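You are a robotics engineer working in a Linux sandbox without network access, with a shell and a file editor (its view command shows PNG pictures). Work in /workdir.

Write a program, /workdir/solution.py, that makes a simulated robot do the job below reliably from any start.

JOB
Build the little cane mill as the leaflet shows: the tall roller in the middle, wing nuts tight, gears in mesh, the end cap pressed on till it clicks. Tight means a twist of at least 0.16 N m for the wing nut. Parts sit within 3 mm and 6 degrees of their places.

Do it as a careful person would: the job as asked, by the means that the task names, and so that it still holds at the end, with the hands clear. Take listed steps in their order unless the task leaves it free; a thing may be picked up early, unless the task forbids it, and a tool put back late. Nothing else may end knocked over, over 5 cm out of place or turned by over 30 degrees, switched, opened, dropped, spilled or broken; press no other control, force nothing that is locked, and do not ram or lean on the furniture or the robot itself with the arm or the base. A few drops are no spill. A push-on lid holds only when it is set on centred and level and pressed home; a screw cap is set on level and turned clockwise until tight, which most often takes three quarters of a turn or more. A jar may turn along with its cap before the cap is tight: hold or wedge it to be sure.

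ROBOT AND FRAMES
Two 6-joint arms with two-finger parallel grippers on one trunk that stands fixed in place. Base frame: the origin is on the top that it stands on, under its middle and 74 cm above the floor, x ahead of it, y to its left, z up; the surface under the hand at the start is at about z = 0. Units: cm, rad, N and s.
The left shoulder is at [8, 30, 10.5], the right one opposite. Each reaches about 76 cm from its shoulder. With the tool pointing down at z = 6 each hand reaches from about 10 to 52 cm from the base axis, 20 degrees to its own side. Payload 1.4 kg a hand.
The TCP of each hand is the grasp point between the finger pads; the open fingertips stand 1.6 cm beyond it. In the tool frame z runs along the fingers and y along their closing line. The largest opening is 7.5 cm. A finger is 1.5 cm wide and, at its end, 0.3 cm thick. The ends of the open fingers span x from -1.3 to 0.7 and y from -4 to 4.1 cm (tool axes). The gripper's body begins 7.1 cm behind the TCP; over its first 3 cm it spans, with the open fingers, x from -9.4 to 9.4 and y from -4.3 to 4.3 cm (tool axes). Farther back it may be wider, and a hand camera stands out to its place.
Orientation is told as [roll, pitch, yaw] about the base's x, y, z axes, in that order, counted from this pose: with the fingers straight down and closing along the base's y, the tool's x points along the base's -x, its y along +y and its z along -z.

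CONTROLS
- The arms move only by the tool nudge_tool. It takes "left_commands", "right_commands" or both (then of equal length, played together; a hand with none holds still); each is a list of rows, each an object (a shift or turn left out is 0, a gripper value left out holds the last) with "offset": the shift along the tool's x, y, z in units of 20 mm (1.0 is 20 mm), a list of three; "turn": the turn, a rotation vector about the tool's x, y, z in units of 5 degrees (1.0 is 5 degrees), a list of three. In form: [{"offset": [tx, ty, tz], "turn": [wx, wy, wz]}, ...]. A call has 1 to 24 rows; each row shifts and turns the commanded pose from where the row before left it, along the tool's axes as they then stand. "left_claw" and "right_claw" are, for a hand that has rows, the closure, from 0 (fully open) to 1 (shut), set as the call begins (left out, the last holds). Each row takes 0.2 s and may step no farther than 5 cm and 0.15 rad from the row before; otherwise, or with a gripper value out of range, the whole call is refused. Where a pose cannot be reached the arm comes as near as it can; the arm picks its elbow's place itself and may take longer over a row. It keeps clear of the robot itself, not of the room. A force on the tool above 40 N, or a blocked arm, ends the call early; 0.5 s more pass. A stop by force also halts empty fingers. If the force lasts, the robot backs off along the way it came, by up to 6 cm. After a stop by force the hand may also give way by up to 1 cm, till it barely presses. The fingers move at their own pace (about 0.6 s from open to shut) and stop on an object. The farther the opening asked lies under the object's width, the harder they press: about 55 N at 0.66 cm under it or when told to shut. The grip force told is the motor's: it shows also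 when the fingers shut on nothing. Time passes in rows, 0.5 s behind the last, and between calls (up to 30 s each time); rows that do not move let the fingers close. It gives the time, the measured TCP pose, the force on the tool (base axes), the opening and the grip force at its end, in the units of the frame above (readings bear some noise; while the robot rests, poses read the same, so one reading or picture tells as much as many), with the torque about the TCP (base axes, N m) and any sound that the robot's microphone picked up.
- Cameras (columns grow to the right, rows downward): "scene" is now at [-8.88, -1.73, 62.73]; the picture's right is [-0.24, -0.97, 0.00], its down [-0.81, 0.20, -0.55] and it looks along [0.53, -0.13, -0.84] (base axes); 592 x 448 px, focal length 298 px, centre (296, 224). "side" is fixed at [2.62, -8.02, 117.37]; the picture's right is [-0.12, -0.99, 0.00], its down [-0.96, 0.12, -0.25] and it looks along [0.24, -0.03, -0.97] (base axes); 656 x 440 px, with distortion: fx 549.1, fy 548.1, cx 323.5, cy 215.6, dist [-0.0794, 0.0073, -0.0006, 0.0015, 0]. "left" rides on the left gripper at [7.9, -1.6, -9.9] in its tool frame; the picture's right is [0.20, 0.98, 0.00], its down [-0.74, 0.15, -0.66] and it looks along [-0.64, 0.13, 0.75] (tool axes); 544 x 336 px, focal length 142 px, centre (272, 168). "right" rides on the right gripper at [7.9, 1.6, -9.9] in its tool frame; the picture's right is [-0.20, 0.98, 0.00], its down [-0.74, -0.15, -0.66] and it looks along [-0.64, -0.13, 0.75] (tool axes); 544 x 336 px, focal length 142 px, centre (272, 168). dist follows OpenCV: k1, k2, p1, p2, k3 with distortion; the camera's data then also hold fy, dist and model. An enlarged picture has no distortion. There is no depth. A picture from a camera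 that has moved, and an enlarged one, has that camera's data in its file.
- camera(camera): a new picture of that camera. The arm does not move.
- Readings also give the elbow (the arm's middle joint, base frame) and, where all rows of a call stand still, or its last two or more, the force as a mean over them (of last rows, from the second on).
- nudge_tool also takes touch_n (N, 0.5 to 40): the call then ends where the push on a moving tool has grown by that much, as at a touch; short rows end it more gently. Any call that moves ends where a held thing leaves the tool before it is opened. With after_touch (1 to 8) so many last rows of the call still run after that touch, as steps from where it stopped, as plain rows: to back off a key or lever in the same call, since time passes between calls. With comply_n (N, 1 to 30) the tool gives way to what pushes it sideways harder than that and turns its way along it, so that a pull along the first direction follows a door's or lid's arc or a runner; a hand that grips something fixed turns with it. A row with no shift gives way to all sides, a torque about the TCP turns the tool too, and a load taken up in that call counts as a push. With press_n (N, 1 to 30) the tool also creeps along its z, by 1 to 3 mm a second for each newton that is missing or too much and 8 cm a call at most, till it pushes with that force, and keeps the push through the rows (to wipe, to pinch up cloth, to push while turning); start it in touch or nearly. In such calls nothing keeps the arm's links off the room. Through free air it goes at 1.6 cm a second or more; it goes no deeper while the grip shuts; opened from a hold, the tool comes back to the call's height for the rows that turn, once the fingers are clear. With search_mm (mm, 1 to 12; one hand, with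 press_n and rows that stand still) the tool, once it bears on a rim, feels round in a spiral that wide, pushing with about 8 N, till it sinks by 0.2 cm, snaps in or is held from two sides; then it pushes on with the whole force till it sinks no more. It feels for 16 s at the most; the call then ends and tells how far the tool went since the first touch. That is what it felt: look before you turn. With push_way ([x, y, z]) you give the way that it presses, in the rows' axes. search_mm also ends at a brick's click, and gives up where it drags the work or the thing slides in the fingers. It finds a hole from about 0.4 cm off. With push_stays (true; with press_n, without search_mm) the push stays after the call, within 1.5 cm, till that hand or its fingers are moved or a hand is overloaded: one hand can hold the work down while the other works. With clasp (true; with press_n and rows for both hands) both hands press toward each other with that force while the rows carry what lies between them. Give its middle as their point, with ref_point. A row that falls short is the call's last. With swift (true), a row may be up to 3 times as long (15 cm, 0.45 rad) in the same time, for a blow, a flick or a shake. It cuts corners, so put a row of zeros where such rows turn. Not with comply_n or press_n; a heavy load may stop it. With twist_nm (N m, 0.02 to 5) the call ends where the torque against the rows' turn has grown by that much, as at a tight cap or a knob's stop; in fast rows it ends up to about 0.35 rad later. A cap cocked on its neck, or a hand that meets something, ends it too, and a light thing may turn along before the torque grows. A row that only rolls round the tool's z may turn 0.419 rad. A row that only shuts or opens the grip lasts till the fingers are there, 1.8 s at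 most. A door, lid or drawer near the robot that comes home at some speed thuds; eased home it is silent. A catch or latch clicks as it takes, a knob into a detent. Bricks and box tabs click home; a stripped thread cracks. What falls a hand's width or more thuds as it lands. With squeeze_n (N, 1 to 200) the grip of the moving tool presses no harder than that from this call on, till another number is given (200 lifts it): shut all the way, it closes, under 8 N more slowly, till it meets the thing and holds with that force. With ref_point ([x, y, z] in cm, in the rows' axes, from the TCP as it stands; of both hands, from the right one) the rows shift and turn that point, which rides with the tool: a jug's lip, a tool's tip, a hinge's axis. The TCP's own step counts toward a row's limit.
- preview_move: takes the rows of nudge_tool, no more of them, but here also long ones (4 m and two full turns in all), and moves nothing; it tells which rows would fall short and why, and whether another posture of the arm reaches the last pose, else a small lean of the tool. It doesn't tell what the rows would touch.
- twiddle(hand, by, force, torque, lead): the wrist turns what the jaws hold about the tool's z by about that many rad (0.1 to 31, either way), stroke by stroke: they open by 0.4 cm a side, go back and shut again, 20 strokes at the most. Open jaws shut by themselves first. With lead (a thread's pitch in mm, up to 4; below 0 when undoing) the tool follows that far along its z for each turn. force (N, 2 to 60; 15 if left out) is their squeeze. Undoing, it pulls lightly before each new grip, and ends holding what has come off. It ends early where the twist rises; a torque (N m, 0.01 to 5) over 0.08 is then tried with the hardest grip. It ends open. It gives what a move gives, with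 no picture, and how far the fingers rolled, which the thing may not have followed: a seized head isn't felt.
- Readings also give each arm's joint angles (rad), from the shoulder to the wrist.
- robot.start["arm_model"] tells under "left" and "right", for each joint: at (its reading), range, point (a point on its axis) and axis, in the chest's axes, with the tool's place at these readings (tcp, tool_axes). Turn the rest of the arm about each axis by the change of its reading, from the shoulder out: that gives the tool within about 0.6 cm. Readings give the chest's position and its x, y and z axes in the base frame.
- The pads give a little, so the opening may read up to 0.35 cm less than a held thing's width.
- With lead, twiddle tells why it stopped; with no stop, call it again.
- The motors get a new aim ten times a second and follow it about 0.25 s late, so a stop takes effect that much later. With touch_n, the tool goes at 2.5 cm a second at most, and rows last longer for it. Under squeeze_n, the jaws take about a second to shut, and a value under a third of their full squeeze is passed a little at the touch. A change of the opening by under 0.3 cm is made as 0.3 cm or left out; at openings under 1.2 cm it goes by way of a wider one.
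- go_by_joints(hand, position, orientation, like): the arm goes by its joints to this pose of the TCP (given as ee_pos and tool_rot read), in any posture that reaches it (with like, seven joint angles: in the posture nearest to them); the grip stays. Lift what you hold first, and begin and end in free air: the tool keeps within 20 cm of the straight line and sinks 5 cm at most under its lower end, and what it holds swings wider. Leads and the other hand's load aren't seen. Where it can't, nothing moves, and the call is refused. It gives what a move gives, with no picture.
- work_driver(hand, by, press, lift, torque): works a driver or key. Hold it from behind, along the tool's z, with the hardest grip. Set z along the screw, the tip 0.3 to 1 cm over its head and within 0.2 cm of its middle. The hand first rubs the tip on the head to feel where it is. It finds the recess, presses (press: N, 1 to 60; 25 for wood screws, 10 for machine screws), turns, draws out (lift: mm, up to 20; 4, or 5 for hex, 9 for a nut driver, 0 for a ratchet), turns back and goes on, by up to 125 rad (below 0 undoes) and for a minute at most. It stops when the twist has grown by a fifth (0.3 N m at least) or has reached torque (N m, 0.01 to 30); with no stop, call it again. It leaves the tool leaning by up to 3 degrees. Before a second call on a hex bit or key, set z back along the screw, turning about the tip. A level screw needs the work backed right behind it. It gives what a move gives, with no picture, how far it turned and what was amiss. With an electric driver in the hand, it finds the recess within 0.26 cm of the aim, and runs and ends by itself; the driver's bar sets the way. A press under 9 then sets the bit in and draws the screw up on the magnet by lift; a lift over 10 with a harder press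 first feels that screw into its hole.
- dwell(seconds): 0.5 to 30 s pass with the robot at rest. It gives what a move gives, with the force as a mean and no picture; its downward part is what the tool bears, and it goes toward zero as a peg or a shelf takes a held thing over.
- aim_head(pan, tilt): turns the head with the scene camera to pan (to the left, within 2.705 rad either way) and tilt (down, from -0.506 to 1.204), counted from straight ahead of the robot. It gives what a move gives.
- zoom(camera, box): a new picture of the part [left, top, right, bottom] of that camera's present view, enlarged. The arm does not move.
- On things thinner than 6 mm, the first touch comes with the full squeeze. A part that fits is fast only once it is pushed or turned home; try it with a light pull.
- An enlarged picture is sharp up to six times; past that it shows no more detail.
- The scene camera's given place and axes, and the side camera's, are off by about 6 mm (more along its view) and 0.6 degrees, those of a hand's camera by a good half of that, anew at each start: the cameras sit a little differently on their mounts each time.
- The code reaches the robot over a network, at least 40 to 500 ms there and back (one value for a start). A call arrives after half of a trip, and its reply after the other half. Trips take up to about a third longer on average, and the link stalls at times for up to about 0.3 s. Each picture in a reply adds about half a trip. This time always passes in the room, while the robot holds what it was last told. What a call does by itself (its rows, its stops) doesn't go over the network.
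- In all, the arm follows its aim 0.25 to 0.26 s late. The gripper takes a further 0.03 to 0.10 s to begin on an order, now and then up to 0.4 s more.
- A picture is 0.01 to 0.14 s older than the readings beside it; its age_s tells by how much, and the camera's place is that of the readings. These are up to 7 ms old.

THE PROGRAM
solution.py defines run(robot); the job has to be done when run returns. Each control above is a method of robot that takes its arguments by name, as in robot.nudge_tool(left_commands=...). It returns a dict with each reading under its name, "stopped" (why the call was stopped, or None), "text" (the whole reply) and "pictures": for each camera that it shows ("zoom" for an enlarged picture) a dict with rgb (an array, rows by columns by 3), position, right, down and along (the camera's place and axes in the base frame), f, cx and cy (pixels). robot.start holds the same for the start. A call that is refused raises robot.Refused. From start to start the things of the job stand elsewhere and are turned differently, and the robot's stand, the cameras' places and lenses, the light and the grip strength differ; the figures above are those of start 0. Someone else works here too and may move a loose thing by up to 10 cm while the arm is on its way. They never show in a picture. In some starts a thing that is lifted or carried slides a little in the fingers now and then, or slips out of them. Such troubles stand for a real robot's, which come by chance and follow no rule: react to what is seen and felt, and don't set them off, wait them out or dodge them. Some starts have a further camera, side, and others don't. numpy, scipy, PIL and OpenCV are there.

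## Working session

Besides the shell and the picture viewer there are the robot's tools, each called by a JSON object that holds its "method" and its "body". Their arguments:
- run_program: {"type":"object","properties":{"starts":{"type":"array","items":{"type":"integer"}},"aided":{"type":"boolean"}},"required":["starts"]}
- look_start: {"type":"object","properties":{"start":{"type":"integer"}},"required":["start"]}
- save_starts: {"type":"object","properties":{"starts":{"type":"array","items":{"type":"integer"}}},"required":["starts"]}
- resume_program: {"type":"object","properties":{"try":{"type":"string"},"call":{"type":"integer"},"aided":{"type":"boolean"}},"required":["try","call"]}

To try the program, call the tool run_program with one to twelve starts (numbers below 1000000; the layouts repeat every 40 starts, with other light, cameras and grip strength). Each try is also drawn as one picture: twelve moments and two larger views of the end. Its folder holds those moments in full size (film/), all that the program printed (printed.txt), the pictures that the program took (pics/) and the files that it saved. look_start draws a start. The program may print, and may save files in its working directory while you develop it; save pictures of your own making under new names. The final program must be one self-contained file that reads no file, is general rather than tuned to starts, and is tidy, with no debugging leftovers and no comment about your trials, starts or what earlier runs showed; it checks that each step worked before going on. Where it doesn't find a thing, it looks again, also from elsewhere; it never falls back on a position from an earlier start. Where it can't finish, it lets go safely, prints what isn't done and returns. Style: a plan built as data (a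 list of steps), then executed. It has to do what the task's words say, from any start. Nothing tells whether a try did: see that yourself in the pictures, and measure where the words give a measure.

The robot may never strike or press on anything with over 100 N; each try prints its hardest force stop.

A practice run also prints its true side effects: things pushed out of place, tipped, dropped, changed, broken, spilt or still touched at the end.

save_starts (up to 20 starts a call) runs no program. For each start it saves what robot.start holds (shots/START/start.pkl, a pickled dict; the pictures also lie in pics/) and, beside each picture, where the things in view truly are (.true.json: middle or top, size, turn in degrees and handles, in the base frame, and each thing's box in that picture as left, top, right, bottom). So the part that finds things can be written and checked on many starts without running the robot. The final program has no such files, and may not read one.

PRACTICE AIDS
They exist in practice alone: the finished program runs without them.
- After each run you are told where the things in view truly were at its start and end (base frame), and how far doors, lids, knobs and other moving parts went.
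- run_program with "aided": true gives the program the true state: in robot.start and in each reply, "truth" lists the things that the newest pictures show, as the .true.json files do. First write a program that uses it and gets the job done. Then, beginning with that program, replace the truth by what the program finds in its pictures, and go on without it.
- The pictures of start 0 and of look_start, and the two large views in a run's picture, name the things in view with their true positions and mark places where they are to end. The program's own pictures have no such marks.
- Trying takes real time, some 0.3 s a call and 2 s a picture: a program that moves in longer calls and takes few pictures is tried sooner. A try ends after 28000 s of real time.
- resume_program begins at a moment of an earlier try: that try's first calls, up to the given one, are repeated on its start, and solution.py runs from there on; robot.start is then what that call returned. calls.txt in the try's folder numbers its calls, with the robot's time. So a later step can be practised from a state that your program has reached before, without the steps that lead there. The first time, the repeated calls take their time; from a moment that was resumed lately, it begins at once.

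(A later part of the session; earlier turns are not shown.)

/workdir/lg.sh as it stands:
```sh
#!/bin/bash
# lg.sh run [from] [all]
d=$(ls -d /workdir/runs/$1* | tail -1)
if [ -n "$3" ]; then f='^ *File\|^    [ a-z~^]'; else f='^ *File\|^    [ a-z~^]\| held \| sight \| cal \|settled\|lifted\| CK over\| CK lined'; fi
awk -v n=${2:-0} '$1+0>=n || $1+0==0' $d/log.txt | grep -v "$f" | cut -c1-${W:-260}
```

{"method": "resume_program", "body": {"try": "052_start247", "call": 235, "aided": true}}

```text
start 247: the program ran to its end; ended at 377 s after 59 calls; force stops 0; side effects: none; picture: runs/056_start247/film.png
truly, at the start (base frame, cm): bronze bush middle [41.3, 36.1, 2.4], turned 177.0 degrees; side roller middle [51.9, 39.2, 7.1], turned 34.0 degrees; iron gear middle [46.5, -22.0, 2.4], turned -90.0 degrees; bronze bush middle [17.4, 12.9, 1.2], turned 131.0 degrees; king roller middle [46.5, 18.0, 8.9], turned -90.0 degrees; iron gear middle [46.7, -36.5, 2.4], turned 18.0 degrees; bronze bush middle [31.7, 19.1, 2.4], turned -173.0 degrees; side roller middle [62.5, 22.8, 2.3], turned -92.0 degrees; iron gear middle [43.2, -47.5, 2.0], turned -171.0 degrees; spacer tube middle [27.0, 26.0, 5.0], turned -90.0 degrees; spacer tube middle [27.0, 18.0, 5.0], turned -90.0 degrees; bridge plate middle [47.5, -2.0, 2.5], turned -90.0 degrees; mill crank middle [37.4, -32.7, 4.7], turned 86.0 degrees; wing nut middle [29.6, -24.2, 2.3], turned 77.0 degrees; wing nut middle [20.4, -43.3, 2.3], turned 104.0 degrees; end cap middle [25.0, -40.6, 2.0], turned -122.0 degrees
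truly, at the end (base frame, cm): bronze bush middle [32.5, -7.0, 3.5], turned 163.0 degrees; side roller middle [51.9, 39.2, 7.1], turned 34.0 degrees; iron gear middle [46.5, -22.0, 2.4], turned -90.0 degrees; bronze bush middle [32.5, -2.0, 3.5], turned 120.0 degrees; king roller middle [32.4, -2.0, 10.2], turned 18.0 degrees; iron gear middle [46.7, -36.5, 2.4], turned 18.0 degrees; bronze bush middle [32.5, 3.0, 3.5], turned 156.0 degrees; side roller middle [62.5, 22.8, 2.3], turned -92.0 degrees; iron gear middle [43.2, -47.5, 2.0], turned -171.0 degrees; spacer tube middle [27.0, 26.0, 5.0], turned -90.0 degrees; spacer tube middle [27.0, 18.0, 5.0], turned -90.0 degrees; bridge plate middle [47.5, -2.0, 2.5], turned -90.0 degrees; mill crank middle [37.4, -32.7, 4.7], turned 86.0 degrees; wing nut middle [29.6, -24.2, 2.3], turned 77.0 degrees; wing nut middle [20.4, -43.3, 2.3], turned 104.0 degrees; end cap middle [25.0, -40.6, 2.0], turned -123.0 degrees
```

```bash
cd /workdir && ls runs | tail -2; W=220 ./lg.sh 056 0 all | head -70
```

```text
055_start254
056_start247
 235    0 CK step put in the tall roller
 235    2 route put in the tall roller left 1.5 [14.06 19.98  7.54] tilt 0 w 4.65 lean 20 [0.   0.3  5.72]
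 241    9 sight king roller [0.45 0.48 0.47] [327, 413, 348] part [0.02 0.06 0.02] tool [-0.03 -0.22  0.02]
 245   12 at grip None [-0.01 -0.05  0.02] open 6.35/6.40 [0.5, 0.0, 0.8]
 246   15 gripped 4.62 of 4.65 51.0 [0.2, 0.3, 0.2]
 247   21 lifted [-1.9, -0.3, -5.0] 4.62 [ 0.02 -0.29  3.46] [-0.06 -0.05 -0.13  0.02  0.97 -0.09]
 251   27 held king roller [0.23 0.  ] [0.23 0.19 0.12] [291, 386, 264] place [-0.03 -0.19 -0.01] [-7.85 -3.28 -0.18] tool [ 0.1  -0.11  0.  ] 0.1
 251   27 held king roller [0.23 0.  ] [0.23 0.18 0.12] [289, 386, 260] place [-0.01 -0.19 -0.05] [-8.11 -3.65 -0.11] tool [ 0.04 -0.04 -0.12] 0.3
 251   28 held king roller [0.18 0.  ] [0.18 0.17 0.14] [284, 393, 231] place [ 0.11 -0.51 -0.12] [-7.88 -8.05 -0.53] tool [-0.14  0.01 -0.19] 0.5
 251   28 held king roller [0.32 0.  ] [0.32 0.18 0.19] [293, 366, 235] place [-0.33 -0.04  0.1 ] [-7.81 -3.58 -0.02] tool [-0.2   0.14 -0.11] 0.7
 251   28 held king roller [0.38 0.  ] [0.38 0.57 0.44] [368, 344, 228] place [-0.43 -0.01  0.39] [-0.91 -0.68 -0.05] tool [-0.08 -0.05 -0.01] 0.7
 258   62 held king roller [0.38 0.  ] [0.38 0.   0.57] [406, 0, 224] place [ 0.09  0.01 -0.04] [ 3.09 -0.71  0.01] tool [ 0.09  0.   -0.1 ] 0.4
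 258   62 CK over put in the tall roller
 262   66 held king roller [0.37 0.58] [0.34 0.39 0.   0.55] [249, 407, 0, 227] place [ 0.03 -0.   -0.03] [ 0.1  -0.04  0.  ] tool [-0.01  0.11  0.1 ] 0.5
 262   66   off [0.09 0.48 1.2 ] [ 3.01 -0.52 -0.  ]
 269   73 held king roller [0.37 0.56] [0.34 0.38 0.   0.5 ] [249, 406, 0, 151] place [-0.02  0.01  0.03] [ 0.04 -0.02  0.06] tool [-0.09 -0.1  -0.02] 0.3
 269   74   off [ 0.2  -0.13  0.33] [-0.18 -0.35 -0.  ]
 276   82 held king roller [0.38 0.57] [0.35 0.4  0.   0.5 ] [249, 406, 0, 168] place [-0.    0.    0.01] [0.04 0.01 0.  ] tool [-0.03 -0.01 -0.04] 0.1
 276   82   off [-0.12 -0.07  0.22] [-0.03  0.32  0.  ]
 276   82 CK lined
 277   84    down 0 [ 0.06 -0.02  1.9 ] [-0.06  0.    0.15] [0.4, -0.9, -3.7] 
 278   87    down 0 [0.11 0.02 1.65] [-0.01  0.01  0.11] [0.0, -1.0, -3.0] 
 279   93    down 3 [-0.22 -0.05  1.42] [0.06 0.88 0.08] [-1.2, 2.4, -4.5] 
 280   98    down 3 [-0.2  -0.02  1.13] [0.06 0.88 0.19] [2.4, -6.2, -2.6] 
 281  103    down 3 [-0.23 -0.04  0.82] [0.06 0.88 0.08] [1.5, -3.5, -3.2] 
 282  108    down 0 [-0.05 -0.04  0.02] [-0.41  0.36  0.05] [1.7, -3.9, -3.0] 
 283  112    down 3 [-0.26 -0.1  -0.14] [-0.25  0.6   0.01] [1.8, -3.9, 0.8] 
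 285  120 opened [-0.02  0.07  0.01] [ 0.02 -0.52 -0.14]
 289  123 seen king roller [0.45 0.62] [0.45 0.   0.55] [339, 0, 264] place [-0.09 -0.02 -0.13] [-0.14 -0.07  0.  ] tool [0.18 0.04 0.15] 0.2
 290  124 TRUE [([51.9, 39.2, 7.1], 34.0, 0), ([32.4, -2.0, 10.2], 18.0, 0), ([62.5, 22.8, 2.3], -92.0, 90)]
 292  126 mill 0.65 [313, 370] [-0. -0. -0.] -0.07
 294  133 END
```

```bash
cd /workdir && ls runs | tail -3 && cat exp/ck.txt && W=200 ./lg.sh 052_start250 1330 | head -40; W=200 ./lg.sh 052_start256 1690 | head -30
```

```text
054_start257
055_start254
056_start247
/workdir/runs/052_start247/ck/0235.pkl 4
1330 4432 gripped 2.13 of 2.35 56.4 [-1.9, 1.0, 1.1]
1342 4454   off [-0.04  0.06  1.04] [-0.97  0.12  0.69]
1347 4463   off [-0.15 -0.01  0.25] [-0.11  0.1   0.3 ]
1352 4473   off [-0.04 -0.05  0.36] [ 0.04 -0.23 -0.14]
1353 4476    down 0 [-0.03  0.03  0.49] [ 0.13  0.28 -0.14] [3.6, 1.1, -0.2] 
1354 4482    down 0 [-0.02  0.04 -0.08] [ 0.11  0.03 -0.18] [0.7, -1.2, 0.0] 
1356 4503    down 0 [-0.03  0.03  0.69] [0.13 0.1  0.05] [2.3, 1.3, 1.1] 
1357 4505    down 0 [ 0.    0.07 -0.02] [0.19 0.06 0.02] [-2.1, -1.2, -2.0] 
1358 4509    down 3 [-0.01  0.05 -0.04] [0.67 0.18 0.02] [2.1, 1.9, 4.1] 
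1360 4525 opened [-0.11  0.06 -0.08] [-0.34 -0.12 -0.  ]
1364 4530 seen gear [0.51 0.44] [0.51 0.54 0.64] [235, 319, 2] place [-0.02  0.02 -0.07] [ 0.21  0.09 -0.31] tool [ 0.06 -0.03 -0.02] 0.2
1365 4532 TRUE [([32.5, -11.9, 13.5], -30.0, 0), ([32.5, -16.9, 13.5], 45.0, 0), ([58.5, -41.4, 1.7], -28.0, 9)]
1367 4534 mill 0.64 [245, 139] [-0.02  0.02 -0.  ] -0.11
1367 4534 CK step mesh the left gear
1371 4543 turn side roller ['-39:0.51', '-38:0.51', '-9:0.26', '19:0.51', '20:0.51', '20:0.51'] -> 19.9 [242, 256]
1373 4546 turn gear ['-16:0.15', '-12:0.16', '-0:0.56', '-0:0.56', '0:0.56', '12:0.16'] -> -0.4 [450, 450]
1373 4546 CK step mesh the left gear
1376 4551 mill 0.66 [245, 277] [-0.01  0.02 -0.  ] -0.09
1378 4554    still crank 0.55 [300, 300] [ 0.02  0.   -0.02]
1380 4556    still end cap 0.60 [260, 260] [ 0.25 -0.13  0.01]
1394 4570    [12.8 24.1  1.2] gear score 0.10 worth -4.7 [13.64 22.24  1.73] 146
1396 4573    [-7.6 -4.4  1.2] gear score 0.16 worth -2.4 [-5.32 -4.09  2.87] 81
1398 4577    [13.4 15.7  1.2] gear score 0.11 worth -4.6 [14.01 17.87  1.7 ] 142
1400 4580    [-28.   32.8   0. ] gear score 0.11 worth 14.0 [-27.39  32.34   1.7 ] 88
1402 4583    [-15.1   8.2   0. ] gear score 0.13 worth 14.2 [-15.5    8.98   0.89] 19
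1404 4586    [ 22.4 -28.1   0. ] gear score 0.34 worth 13.3 [ 25.01 -28.9    1.4 ] 9
1406 4589    [-7.6  4.   1.2] gear score 0.13 worth -3.7 [-5.4   4.07  3.17] 88
1408 4592    [-7.6  7.9  1.2] gear score 0.12 worth -3.9 [-5.69  9.07  2.76] 93
1410 4596    [-14.5  14.5   0. ] gear score 0.15 worth 7.7 [-15.5   12.46   0.48] 149
1426 4615    [-7.6 -4.4  1.2] gear score 0.13 worth -3.5 [-5.05 -4.1   2.68] 88
1428 4618    [12.8 24.1  1.2] gear score 0.13 worth -3.6 [11.87 23.04  2.81] 90
1430 4621    [-28.   32.8   0. ] gear score 0.19 worth 17.6 [-27.52  32.55   1.4 ] 76
1432 4624    [13.1 16.   1.2] gear score 0.09 worth -4.6 [12.48 18.    1.61] 146
1434 4627    [-15.1   8.2   0. ] gear score 0.12 worth 15.2 [-15.44   8.64   0.31] 145
1436 4631    [-7.6  4.   1.2] gear score 0.12 worth -4.1 [-5.62  4.11  2.82] 87
1438 4635    [-7.6  7.9  1.2] gear score 0.15 worth -3.0 [-6.06  9.87  2.91] 93
1440 4638    [ 22.4 -28.1   0. ] gear score 0.31 worth 13.1 [ 24.65 -28.67   1.73] 10
1442 4641    [ -6.7 -22.1   1.2] gear score 0.06 worth -6.3 [ -9.03 -22.05   2.9 ] 88
1444 4644    [-14.5  14.2   0. ] gear score 0.13 worth 8.5 [-15.49  12.27   0.43] 148
1450 4655    [ 25.01 -28.9    1.4 ] gear score 0.48 worth 21.6 [ 25.96 -29.41   0.56] 9
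1698 4452 at grip None [ 0.01 -0.03  0.  ] open 6.21/6.20 [-3.2, -1.5, 0.6]
1699 4459 gripped 5.47 of 5.60 58.4 [1.1, 0.3, -0.6]
1711 4483    down 0 [-0.09  0.12  1.75] [0.15 0.34 0.34] [-0.2, -0.1, -0.8] 
1712 4485    down 0 [-0.13  0.12  0.66] [0.15 0.34 0.34] [-0.3, 0.5, -0.7] 
1713 4488    down 0 [-0.07  0.29  0.03] [0.52 0.34 0.26] [-0.4, -1.9, 0.8] 
1714 4495    down 3 [-0.15  0.26  0.01] [ 0.37  0.26 -0.15] [1.4, -2.3, 2.1] 
1716 4505 opened [0.22 0.07 0.01] [0.1  0.33 0.31]
1717 4507 route mesh the left gear right 5.9 [ -4.   -40.     2.85] tilt 90 w 2.35 lean 42 [-0.53  0.92  2.83]
1726 4521    [ -4.   -40.     2.85] gear score 0.14 worth 3.7 [ -3.22 -42.19   2.81] 94
1726 4521 TROUBLE the gear is no longer where it was 
1726 4521 CK step mesh the left gear
1731 4532 mill 0.68 [242, 331] [ 0.07  0.05 -0.01] -0.13
1733 4534    still crank 0.51 [300, 300] [0.01 0.04 0.02]
1735 4536    still end cap 0.51 [260, 231] [ 0.04  0.03 -0.02]
1749 4547    [ -4.  -46.1   0. ] gear score 0.36 worth 31.5 [ -4.   -45.22   1.23] 0
1749 4547 CK step mesh the left gear
1751 4549 turn side roller ['-33:0.25', '-17:0.28', '-1:0.44', '-0:0.44', '1:0.43', '24:0.22'] -> 21.7 [241, 250]
1753 4552 turn gear ['-15:0.16', '-14:0.16', '-0:0.54', '-0:0.54', '-0:0.54', '12:0.17'] -> -0.7 [450, 450]
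1753 4552 route mesh the left gear right 2.7 [ -4.   -45.22   1.23] tilt 0 w 2.35 lean 25 [-0.31  0.53  3.2 ]
1761 4563 at grip None [0.02 0.03 0.06] open 4.19/4.20 [1.2, 0.0, 0.5]
1762 4564 gripped 0.00 of 2.35 45.3 [0.7, -0.3, 0.5]
1764 4566 TROUBLE the grip on the gear missed 
1764 4566 CK step mesh the left gear
1768 4572 mill 0.68 [242, 331] [ 0.07  0.05 -0.01] -0.13
1770 4574    still crank 0.51 [300, 300] [0.01 0.04 0.03]
1772 4575    still end cap 0.51 [260, 231] [ 0.04  0.03 -0.02]
1774 4577    still gear 0.36 [259, 197] [0.01 0.01 0.  ]
1774 4577 CK step mesh the left gear
1776 4578 turn side roller ['-31:0.25', '-17:0.28', '-1:0.44', '-0:0.44', '1:0.44', '23:0.26'] -> 21.6 [241, 249]
1778 4581 turn gear ['-15:0.16', '-13:0.16', '-0:0.54', '-0:0.54', '0:0.54', '5:0.20'] -> -0.7 [450, 450]
```

```bash
cd /workdir && cat src/g_eyes.py
```

```text
# ---------------------------------------------------------------- telling the parts in pictures

HUES = {"red": (-16, 10), "bronze": (12, 41), "yellow": (43, 85)}


def ramp(x, zero, one):
    return np.clip((x - zero) / (one - zero), 0, 1)


def grey_of(rgb):
    """The colour that grey things have in a picture."""
    pixels = rgb[::3, ::3, :3].reshape(-1, 3).astype(np.float32)
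    dull = pixels[np.ptp(pixels, axis=1) < 0.4 * pixels.max(1)]
    return np.maximum(np.median(dull if len(dull) else pixels, 0), 20)


def colour_share(view, colour):
    """How much each pixel looks like that colour, from 0 to 1."""
    balanced = cv2.GaussianBlur(view.rgb.astype(np.float32), (0, 0), 0.8) / view.grey
    hue, vividness, light = cv2.split(cv2.cvtColor(balanced.astype(np.float32), cv2.COLOR_RGB2HSV))
    if colour == "black":
        return ramp(light, 0.8, 0.5) * ramp(vividness * light, 0.25, 0.15)
    hue, (low, high) = (hue + 60) % 360 - 60, HUES[colour]
    return ramp(vividness, 0.3, 0.5) * ramp(light, 0.08, 0.2) * ramp(hue, low - 4, low + 4) * ramp(hue, high + 4, high - 4)


def edge_field(view, blur, known, margin=2):
    """At each pixel, twice the angle of the edge there, as a vector as long as the edge is clear,
    and whether anything but the known solids may show there."""
    image = view.level(max(0.7, 0.4 * blur))
    gx, gy = (cv2.Sobel(image, cv2.CV_32F, dx, 1 - dx, scale=max(1.0, 0.4 * blur) / 8) for dx in (1, 0))
    xx, yy, xy = (cv2.transform(product, np.ones((1, 3))) for product in (gx * gx, gy * gy, gx * gy))
    power = xx + yy + (0.9 + 0.014 * image[..., 0]) ** 2
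    shows = ~silhouette(view, known, 2) & ~silhouette(view, view.covers, margin)
    return cv2.GaussianBlur(np.dstack([xx - yy, 2 * xy, power]) * (shows / power)[..., None], (0, 0), blur)


def silhouette(view, solids, grow=0):
    mask = np.zeros(view.rgb.shape[:2], np.uint8)
    for shape, T in solids:
        M = inv(view.C) @ T
        for hull in shape.hulls:
            seen = apply(M, hull)
            if seen[:, 2].max() > 1:
                corners = np.clip(view.pixels(seen), -9000, 9000).round().astype(np.int32)
                cv2.fillConvexPoly(mask, cv2.convexHull(corners), 1)
    return (cv2.dilate(mask, np.ones((2 * grow + 1,) * 2, np.uint8)) if grow else mask) > 0


def sample(image, uv):
    return cv2.remap(image.astype(np.float32, copy=False), uv.astype(np.float32), None, cv2.INTER_LINEAR)


def match(view, field, shape, T, offsets):
    """How well a shape's edges agree with an edge field at T moved by each offset, the share of them that may show,
    and their length."""
    sighting = Sighting(view, shape, [T], most=90, pitch=0.25 * view.scale(T[:3, 3]))
    _, uv, normals, _ = sighting.trace(False)
    if len(uv) < 8:
        return np.zeros(len(offsets)), np.zeros(len(offsets)), 0.0
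    middle = apply(T, shape.centre)
    uv, shifts = uv.astype(np.float32), (view.project(middle + offsets) - view.project(middle)).astype(np.float32)
    got = cv2.remap(field, shifts[:, :1] + uv[:, 0], shifts[:, 1:] + uv[:, 1], cv2.INTER_NEAREST)
    weights = np.zeros((len(uv), 3, 2), np.float32)
    weights[:, 0, 0], weights[:, 1, 0], weights[:, 2, 1] = normals[:, 0] ** 2 - normals[:, 1] ** 2, 2 * normals.prod(1), 1
    return *(got.reshape(len(offsets), -1) @ weights.reshape(-1, 2) / len(uv)).T, sighting.length


def orientations(kind):
    """The ways in which a part may lie, in steps that shift its ends by a few mm."""
    step = min(0.5 / kind.shape.radius, 25 * DEG)

    def steps(span, size):
        return np.linspace(0, span, max(1, round(span / size)), endpoint=False)

    rolls = steps(2 * math.pi / kind.turns, min(step, 10 * DEG if kind is GEAR else 1)) if kind.turns < 24 else [0.0]
    tilted = [rot(Z * azimuth) @ rot(Y * tilt * DEG) @ rot(Z * (roll - azimuth)) for tilt in kind.tilts
              for azimuth in steps(2 * math.pi * (tilt % 180 > 0), step / max(math.sin(tilt * DEG), 0.3))
              for roll in (rolls[:3] if kind is GEAR else rolls)]
    return tilted + [rot(Z * azimuth) @ rot(X * rest * DEG) @ rot(Z * sum(roll) * DEG)
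                     for _, rest, *roll in kind.lays if rest not in kind.tilts for azimuth in steps(2 * math.pi, step)]


def guesses(kind, views, point, reach, known, count=5):
    """The poses near a point at which a part's edges best agree with the views: the best few, and the best at each tilt."""
    fields = [edge_field(view, 0.09 * view.scale(point), known) for view in views]
    line = np.arange(-reach, reach + 0.01, 0.1 + 0.03 * reach)
    grid = np.stack(np.meshgrid(line, line), -1).reshape(-1, 2)
    grid = grid[np.linalg.norm(grid, axis=1) <= reach]
    grids = [grid @ view.C[:3, :2].T for view in views]
    found = []
    for R in orientations(kind):
        T = resting(kind, R, point)
        middle, merit = apply(T, kind.middle), 0.0
        A, b = np.diag([0.001, 0.001, 0.03]), np.zeros(3)
        sights = []
        for view, field, offsets in zip(views, fields, grids):
            agreement, _, length = match(view, field, kind.pattern, T, offsets)
            if agreement.max() > 0.12:
                best = offsets[agreement.argmax()]
                ray = unit(middle + best - view.C[:3, 3])
                across = np.eye(3) - np.outer(ray, ray)
                A, b = A + across, b + across @ best
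                merit += (agreement.max() - 0.12) * length
                sights.append((across, best, length))
        shift = np.linalg.solve(A, b)
        merit -= sum(0.1 * length * min(np.linalg.norm(across @ (shift - best)) / 0.3, 2) ** 2
                     for across, best, length in sights)
        found.append((merit, shifted(T, shift)))
    kept = []
    for _, T in sorted(found, key=lambda pair: -pair[0]):
        new_tilt = all(abs(T[2, 2] - other[2, 2]) > 0.01 for other in kept)
        if new_tilt or len(kept) < count and all(unlikeness(kind, T, other) > 0.4 for other in kept):
            kept.append(T)
    return kept


def unlikeness(kind, A, B):
    """By how much (cm) two poses of a part differ in the room that they take."""
    return float(kind.shape.distance(apply(inv(A) @ B, kind.skin)).max())


def evidence(kind, fit, T, others):
    """How much of the pictures a fitted part explains."""
    total = sum((support - 0.22) * s.length for support, s in zip(fit.support, fit.sightings))
    if kind.colour in HUES or kind.colour == "black":
        for view in (s.view for s in fit.sightings):
            inside = silhouette(view, [(kind.shape, T)]) & ~silhouette(view, others + view.covers)
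            total += 1.5 * (colour_share(view, kind.colour)[inside] - 0.4).sum() / view.scale(T[:3, 3]) ** 2
    return total


def fit_part(kind, views, T, covers, shift=0.25, turn=None, scales=(1.0, 0.3, 0.0)):
    turn = min(8.0, 20.0 / kind.shape.radius) if turn is None else turn
    unknown = Unknown(T, shift, turn, about=apply(T, kind.middle))
    cameras = {view: [Unknown(view.C, 0.2, 0.001)] for view in views if view.camera in ARM_BASE and len(views) > 1}
    sightings = [Sighting(view, kind.shape, [unknown], cameras.get(view), covers, 300) for view in views]
    fit = Fit(sightings, sum(cameras.values(), [unknown]))
    return fit.run(scales), unknown.T


def identify(world, kinds, views, point, reach):
    """The part near a point that best explains the views, with the fit's score and the evidence for it."""
    covers, known, tried = world.covers(), world.solids(fixtures=False), []
    rigid = known + [solid for solid in world.bystanders if solid[0] is LEAFLET_SHAPE]
    for kind in kinds:
        for T in guesses(kind, views, point, reach, known):
            fit, T = fit_part(kind, views, T, covers)
            skin = apply(T, kind.skin)
            amiss = max(-world.distance(skin, rigid).min(), world.distance(skin, world.solids()).min())
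            tried.append((evidence(kind, fit, T, covers) - 15 * max(amiss - 0.4, 0), fit.score, Part(kind, T)))
    return max(tried, key=lambda entry: entry[0])


# ---------------------------------------------------------------- the cameras

AREA = (-28.0, 36.0, -56.0, 58.0)
SEARCHES = [[BRIDGE, CRANK], [BUSH, NUT], [CAP], [KING_ROLLER, SIDE_ROLLER], [GEAR], [SPACER]]


class Eyes:
    def __init__(self, link, world):
        self.link, self.world, self.lenses = link, world, link.robot.start["pictures"]
        self.fixes = {camera: np.eye(4) for camera in self.lenses if camera not in world.arms}
        self.greys = {}

    def place(self, camera):
        if camera in self.fixes:
            return self.fixes[camera] @ camera_pose(self.lenses[camera])
        return self.world.arms[camera].camera_at(self.world.arms[camera].q)

    def shoot(self, camera, point, height):
        """An enlarged picture that spans about so many cm from top to bottom round a point."""
        lens, C = self.lenses[camera], self.place(camera)
        size, seen = np.array(lens["rgb"].shape[1::-1]), apply(inv(C), point)
        depth = max(seen[2], 1.0)
        flat = seen[:2] / depth
        k1, k2 = lens["dist"][:2] if lens.get("dist") is not None else (0.0, 0.0)
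        middle = lens["f"] * flat * (1 + k1 * (flat @ flat) + k2 * (flat @ flat) ** 2) + (lens["cx"], lens["cy"])
        half = size / 2 * np.clip(height * lens["f"] / depth / size[1], 1 / 6, 0.98)
        middle = np.clip(middle, half, size - half)
        picture = self.link.call("zoom", camera=camera, box=[*(middle - half), *(middle + half)])["pictures"]["zoom"]
        if camera not in self.greys or height > 30:
            self.greys[camera] = grey_of(picture["rgb"])
        covers = [cover for arm in self.world.arms.values() for cover in arm.covers(camera != arm.side)]
        return View(picture, C, camera, covers, self.greys[camera])

    def shoot_fixed(self, point, height):
        return [self.shoot(camera, point, height) for camera in self.fixes]

    def close_ups(self, arm):
        """A function that takes pictures of a point with this hand's camera and the fixed ones."""
        return lambda point, height: [self.shoot(arm.side, point, height)] + self.shoot_fixed(point, height)

    def find_mill(self):
        """Set the world frame on the mill's foot, and put the fixed cameras right by it."""
        view = self.shoot("scene", np.array([33.0, -10.0, 2.0]), 90.0)
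        xy = np.stack(np.meshgrid(np.arange(10, 62, 0.25), np.arange(-55, 45, 0.25), indexing="ij"), -1)
        red = sample(colour_share(view, "red"), view.project(np.dstack([xy, 0 * xy[..., 0] + 2.7]))) > 0.5
        red = cv2.morphologyEx(ndimage.binary_fill_holes(red).astype(np.uint8), cv2.MORPH_OPEN, np.ones((26, 26), np.uint8))
        labels, count = ndimage.label(red)
        if not count:
            raise Trouble("the mill's foot is not in sight")
        patch = xy[labels == 1 + np.bincount(labels[red > 0] - 1).argmax()]
        long_way = np.linalg.eigh(np.cov(patch.T))[1][:, 1]
        guess = pose([*patch.mean(0), -TABLE], rot(Z * wrap(heading(long_way) - math.pi / 2, math.pi)))
        for camera in list(self.fixes):
            tiles = [self.shoot(camera, apply(guess, (4, y, 2)), 47.0) for y in (36, -35, 0)]
            mill, (score, _) = max(((T, (fit.score, fit)) for T, fit in (self._fit_mill(tiles, guess, k) for k in (1, 1.7))),
                                   key=lambda entry: entry[1][0])
            self.fixes[camera] = inv(mill)
            if score < 0.28:
                del self.fixes[camera]
        if not self.fixes:
            raise Trouble("the mill's foot can't be made out")
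        mills = [inv(fix) for fix in self.fixes.values()]
        mill = pose(np.mean([T[:3, 3] for T in mills], 0), rot(Z * np.mean([heading(T[:3, 0]) for T in mills])))
        mill[2, 3] = -TABLE
        self.world.set_stand(inv(mill))

    @staticmethod
    def _fit_mill(tiles, guess, spread):
        mill = Unknown(guess, 1.0 * spread, [0.8, 0.8, 1.5 * spread])
        sightings = [Sighting(view, shape, [mill], most=400) for view in tiles for shape in (FOOT_SHAPE, BOARD_SHAPE)]
        fit = Fit(sightings, [mill]).run((1.0, 0.5, 0.2, 0.05, 0.0))
        return mill.T, fit

    def _follow_foot(self, views, spread):
        """Move the mill to where its foot shows. Returns how clearly it does."""
        world = self.world
        for doubt in (spread, 0.3):
            mill, covers = Unknown(world.mill, [doubt, doubt, 0.01], [0.01, 0.01, 4 * doubt]), world.solids(fixtures=False)
            fit = Fit([Sighting(view, FOOT_SHAPE, [mill], covers=covers) for view in views], [mill]).run((1.0, 0.5, 0.2, 0.0, 0.0))
            far, turn = gap(mill.T, world.mill)
            say("mill %.2f" % fit.score, fit.counts, mill.T[:3, 3], "%.2f" % (heading(mill.T[:3, 0]) / DEG))  # DEV
            if far + 10 * turn < 0.2:
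                break
            world.move_mill(mill.T)
        return fit.score * (sum(fit.counts) > 150)

    def check_mill(self):
        """See whether the foot has shifted on the board. Returns the topmost parts in it that don't show where they should."""
        world, before = self.world, self.world.mill
        views = self.shoot_fixed(before[:3, 3] + 4 * Z, 28.0)
        for spread in (0.3, 1.0, 2.5):
            if self._follow_foot(views, spread) > 0.35 + 0.03 * spread:
                break
            world.move_mill(before)
        return [part for part in world.seated() if world.is_open(part.seat, part.kind, world.parts) and self.is_absent(part, views)]

    def is_absent(self, part, views):
        fit, T = fit_part(part.kind, views, part.T, self.world.covers([part]), 0.15, 2.0)
        if part.seat is None or fit.score < 0.35 and sum(fit.counts) > 60: say("   still", part.kind.name, "%.2f" % fit.score, fit.counts, apply(T, part.kind.middle) - part.middle)  # DEV
        return sum(fit.counts) > 60 and fit.score < 0.3

    def find_turn(self, part, shape, period):
        """See how a seated part is turned, by a shape on it that repeats after so many degrees."""
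        views, covers = self.shoot_fixed(apply(part.seat, shape.centre), 8.0), self.world.covers([part])
        tried = []
        for turn in range(-period // 2, period // 2, period // 6):
            place = Unknown(part.seat @ spin(turn * DEG), [0.1, 0.1, 0.04], [0.01, 0.01, period / 15])
            cameras = [Unknown(view.C, 0.05, 0.001) for view in views]
            fit = Fit([Sighting(view, shape, [place], [camera], covers, pitch=1.0) for view, camera in zip(views, cameras)],
                      [place] + cameras).run((1.0, 0.3, 0.0, 0.0))
            tried.append((fit.score, rotvec(inv(part.seat) @ place.T)[2], fit))
        score, turn, fit = max(tried, key=lambda entry: entry[0])
        part.T = part.seat = part.seat @ spin(turn)
        say("turn", part.kind.name, ["%.0f:%.2f" % (t[1] / DEG, t[0]) for t in tried], "-> %.1f" % (wrap(heading(part.T[:3, 0]), 60 * DEG) / DEG), fit.counts)  # DEV
        show("turn", fit)  # DEV
        return heading((inv(self.world.mill) @ part.T)[:3, 0])

    def check_parts(self):
        """Look again at the loose parts, and forget those that aren't where they were."""
        for part in self.world.loose():
            if self.is_absent(part, self.shoot_fixed(part.middle, 2 * part.kind.shape.radius + 6)):
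                self.world.lose(part)

    def tiles(self):
        return [view for x in (-10.0, 14.0) for y in (37, -35, 1) for view in self.shoot_fixed(np.array([x, y, 2.0]), 48.0)]

    def find_bystanders(self, tiles):
        """The leaflet and the cloth, which the arms keep clear of."""
        views = self.shoot_fixed(np.array([28.0, 0.0, 10.0]), 50.0)
        fits = []
        for x in (21.0, 24.0):
            stand = Unknown(pose((x, 0, TABLE)), [2.0, 3.0, 0.05], [0.1, 0.1, 4.0])
            fit = Fit([Sighting(view, LEAFLET_SHAPE, [stand]) for view in views], [stand]).run((1.0, 0.5, 0.2, 0.05, 0.0))
            fits.append((fit.score, stand.T))
        score, T = max(fits, key=lambda pair: pair[0])
        self.world.bystanders.append((LEAFLET_SHAPE, T))
        xy = area_grid(0.5, 10.0)
        yellow = self._cue(tiles, lambda view: colour_share(view, "yellow"), xy, 2.5, [])
        labels, count = ndimage.label(ndimage.binary_opening(yellow > 0.4, iterations=3))
        for patch in (xy[labels == label] for label in range(1, count + 1)):
            if len(patch) > 150:
                centre = cv2.minEnclosingCircle(patch.astype(np.float32))[0]
                self.world.bystanders.append((heap_shape(0.5 + 0.5 * math.sqrt(len(patch) / math.pi)), pose((*centre, TABLE))))
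        return score

    def _cue(self, views, paint, xy, height, known):
        """What the views' paint shows at that height over each place, leaving out what is known."""
        pts = np.dstack([xy, ground(xy) + height])
        total, weight = 0.0, 1e-6
        for view in views:
            uv = view.project(pts)
            seen = view.inside(uv) & (sample(silhouette(view, view.covers, 12), uv) < 0.5)
            total = total + seen * sample(paint(view) * ~silhouette(view, known, 2), uv)
            weight = weight + seen
        return total / weight

    def _template_cue(self, views, kind, xy):
        """For each place, how well the best of a few poses of a part agrees with the views, and its height."""
        solids = self.world.solids()
        known = self.world.solids(fixtures=False) + [(FOOT_SHAPE, self.world.mill), (RIM_SHAPE, np.eye(4))]
        fields = [edge_field(view, 0.16 * view.scale(np.zeros(3)), known, 25) for view in views]
        girth = kind.shape.half[0]
        best, heights = np.zeros(xy.shape[:2]), np.zeros(xy.shape[:2])
        turns = [np.eye(3)] + [rot(Z * azimuth * DEG) @ rot(Y * 90 * DEG) for azimuth in range(0, 180, 20)]
        for i, j in itertools.product(range(0, xy.shape[0], 40), range(0, xy.shape[1], 40)):
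            patch, cells = xy[i:i + 40, j:j + 40], np.s_[i:i + 40, j:j + 40]
            centre = np.array([*patch.mean((0, 1)), 0.0])
            offsets = np.dstack([patch, ground(patch)]).reshape(-1, 3) - centre
            pairs = nearest_views(views, fields, centre)
            for R in turns if pairs else ():
                height = -((kind.skin - kind.middle) @ R[2]).min()
                T = pose(centre + Z * height - R @ kind.middle, R)
                agreement, share = np.transpose([match(view, field, kind.pattern, T, offsets)[:2] for view, field in pairs], (1, 0, 2))
                each = agreement / np.sqrt(np.maximum(share, 0.3))
                core = apply(T, kind.middle + np.outer((-1, 1), Z) * (3.0 - girth))[:, None] + offsets
                fits = World.distance_to(core.reshape(-1, 3), solids).reshape(2, -1).min(0) > girth - 1.2
                got = (fits * (each.mean(0) + each.max(0)) / 2).reshape(patch.shape[:2])
                heights[cells] = np.where(got > best[cells], height, heights[cells])
                best[cells] = np.maximum(got, best[cells])
        return best, heights

    def candidates(self, views, kind):
        """Points where the views seem to show such a part that isn't known yet, the likeliest first."""
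        xy, height = area_grid(0.3), 1.2
        if kind.colour in ("steel", "grey"):
            cue, height = self._template_cue(views, kind, xy)
            least = 0.15
        else:
            in_tray = kind.colour != "red" and any(part.kind.colour == kind.colour for part in self.world.lost)
            known = [solid for solid in self.world.solids() if not in_tray or solid[0] is not FOOT_SHAPE] + [(RIM_SHAPE, np.eye(4))]
            blur, least = {"red": (4.0, 0.04), "black": (1.3, 0.4)}.get(kind.colour, (0.7, 0.06))
            cue = self._cue(views, lambda view: colour_share(view, kind.colour), xy, height, known)
            cue = ndimage.gaussian_filter(cue, blur / 0.3)
        peaks = (cue == ndimage.maximum_filter(cue, 11)) & (cue > least)
        pts = np.dstack([xy, ground(xy) + height])[peaks][np.argsort(-cue[peaks])]
        return pts[self.world.distance(pts, self.world.solids()) > 0.4]

    def name_part(self, kinds, close_up, point, enough=9.0):
        """Look for a missing part at a point. If one is clearly there, it is known from now on; if a hint of one, it is a lead."""
        size = max(kind.shape.radius for kind in kinds)
        worth, score, part = identify(self.world, self.world.missing(kinds), close_up(point, 2 * size + 6), point, 1.2 + 0.25 * size)
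        say("  ", point, part.kind.name, "score %.2f worth %.1f" % (score, worth), part.middle, "%.0f" % (part.tilt / DEG))  # DEV
        if score > 0.36 and worth > enough:
            self.world.add(part)
            return True
        if score > 0.26 and worth > 4:
            self.world.leads.append((worth, part))
        return False

    def sort_rollers(self):
        """Of the loose rollers, the one that shows the most of a long shaft is the tall one."""
        world, readings = self.world, []
        rollers = world.loose(KING_ROLLER) + world.loose(SIDE_ROLLER)
        for roller in rollers if world.loose(KING_ROLLER) and len(rollers) == 3 else ():
            views, covers = self.shoot_fixed(apply(roller.T, 7 * Z), 24.0), world.covers([roller])
            ends = [roller.T, roller.T @ pose(10.5 * Z, rot(X * math.pi))][:1 + (roller.tilt > 45 * DEG)]
            best = {}
            for kind in (KING_ROLLER, SIDE_ROLLER):
                fits = [fit_part(kind, views, T, covers, 0.15, 2.0) for T in ends]
                best[kind] = max(((evidence(kind, fit, T, covers), T) for fit, T in fits), key=lambda pair: pair[0])
            readings.append((best[KING_ROLLER][0] - best[SIDE_ROLLER][0], roller, best))
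        for rank, (_, roller, best) in enumerate(sorted(readings, key=lambda reading: -reading[0])):
            say("sort", roller.kind.name, roller.middle, ["%.1f" % v[0] for v in best.values()])  # DEV
            roller.kind = SIDE_ROLLER if rank else KING_ROLLER
            roller.T = best[roller.kind][1]

    def survey(self, views, close_up):
        """Find the parts that aren't known yet; close_up(point, height) gives views of a point."""
        for kinds in SEARCHES:
            checked, points = [], None
            while self.world.missing(kinds) and len(checked) < 13:
                if points is None:
                    points = list(self.candidates(views, kinds[-1]))
                points = [p for p in points if all(np.linalg.norm(p - q) > 1.5 for q in checked)]
                if not points:
                    break
                checked.append(points[0])
                if self.name_part(kinds, close_up, points[0]):
                    points = None


def area_grid(pitch, margin=0.0):
    x0, x1, y0, y1 = AREA
    return np.stack(np.meshgrid(np.arange(x0, x1 + margin, pitch), np.arange(y0, y1, pitch), indexing="ij"), -1)


def nearest_views(views, fields, point):
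    """For each camera, the view that has the point nearest to its middle, with its field."""
    best = {}
    for view, field in zip(views, fields):
        off = np.abs(view.project(np.array(point)) / view.size - 0.5).max()
        if off < best.get(view.camera, (0.55,))[0]:
            best[view.camera] = (off, view, field)
    return [entry[1:] for entry in best.values()]
```

```bash
cd /workdir && export OMP_NUM_THREADS=1 OPENBLAS_NUM_THREADS=1 && python3 build.py dev && rm -rf /tmp/src_057 && cp -r src /tmp/src_057 && tail -5 solution.py
```

```text
2997 lines
def experiment(robot): _run(robot)
def go_on(b): b.work(); b.withdraw()
def _old_arm(a):
    if hasattr(a, 'drawn_mount'):
        a.first_mount, a.mount_doubt = a.drawn_mount @ pose(a.errors[12:15], rot(a.errors[15:18])), 1.0; a.errors[12:18] = 0; del a.drawn_mount
```

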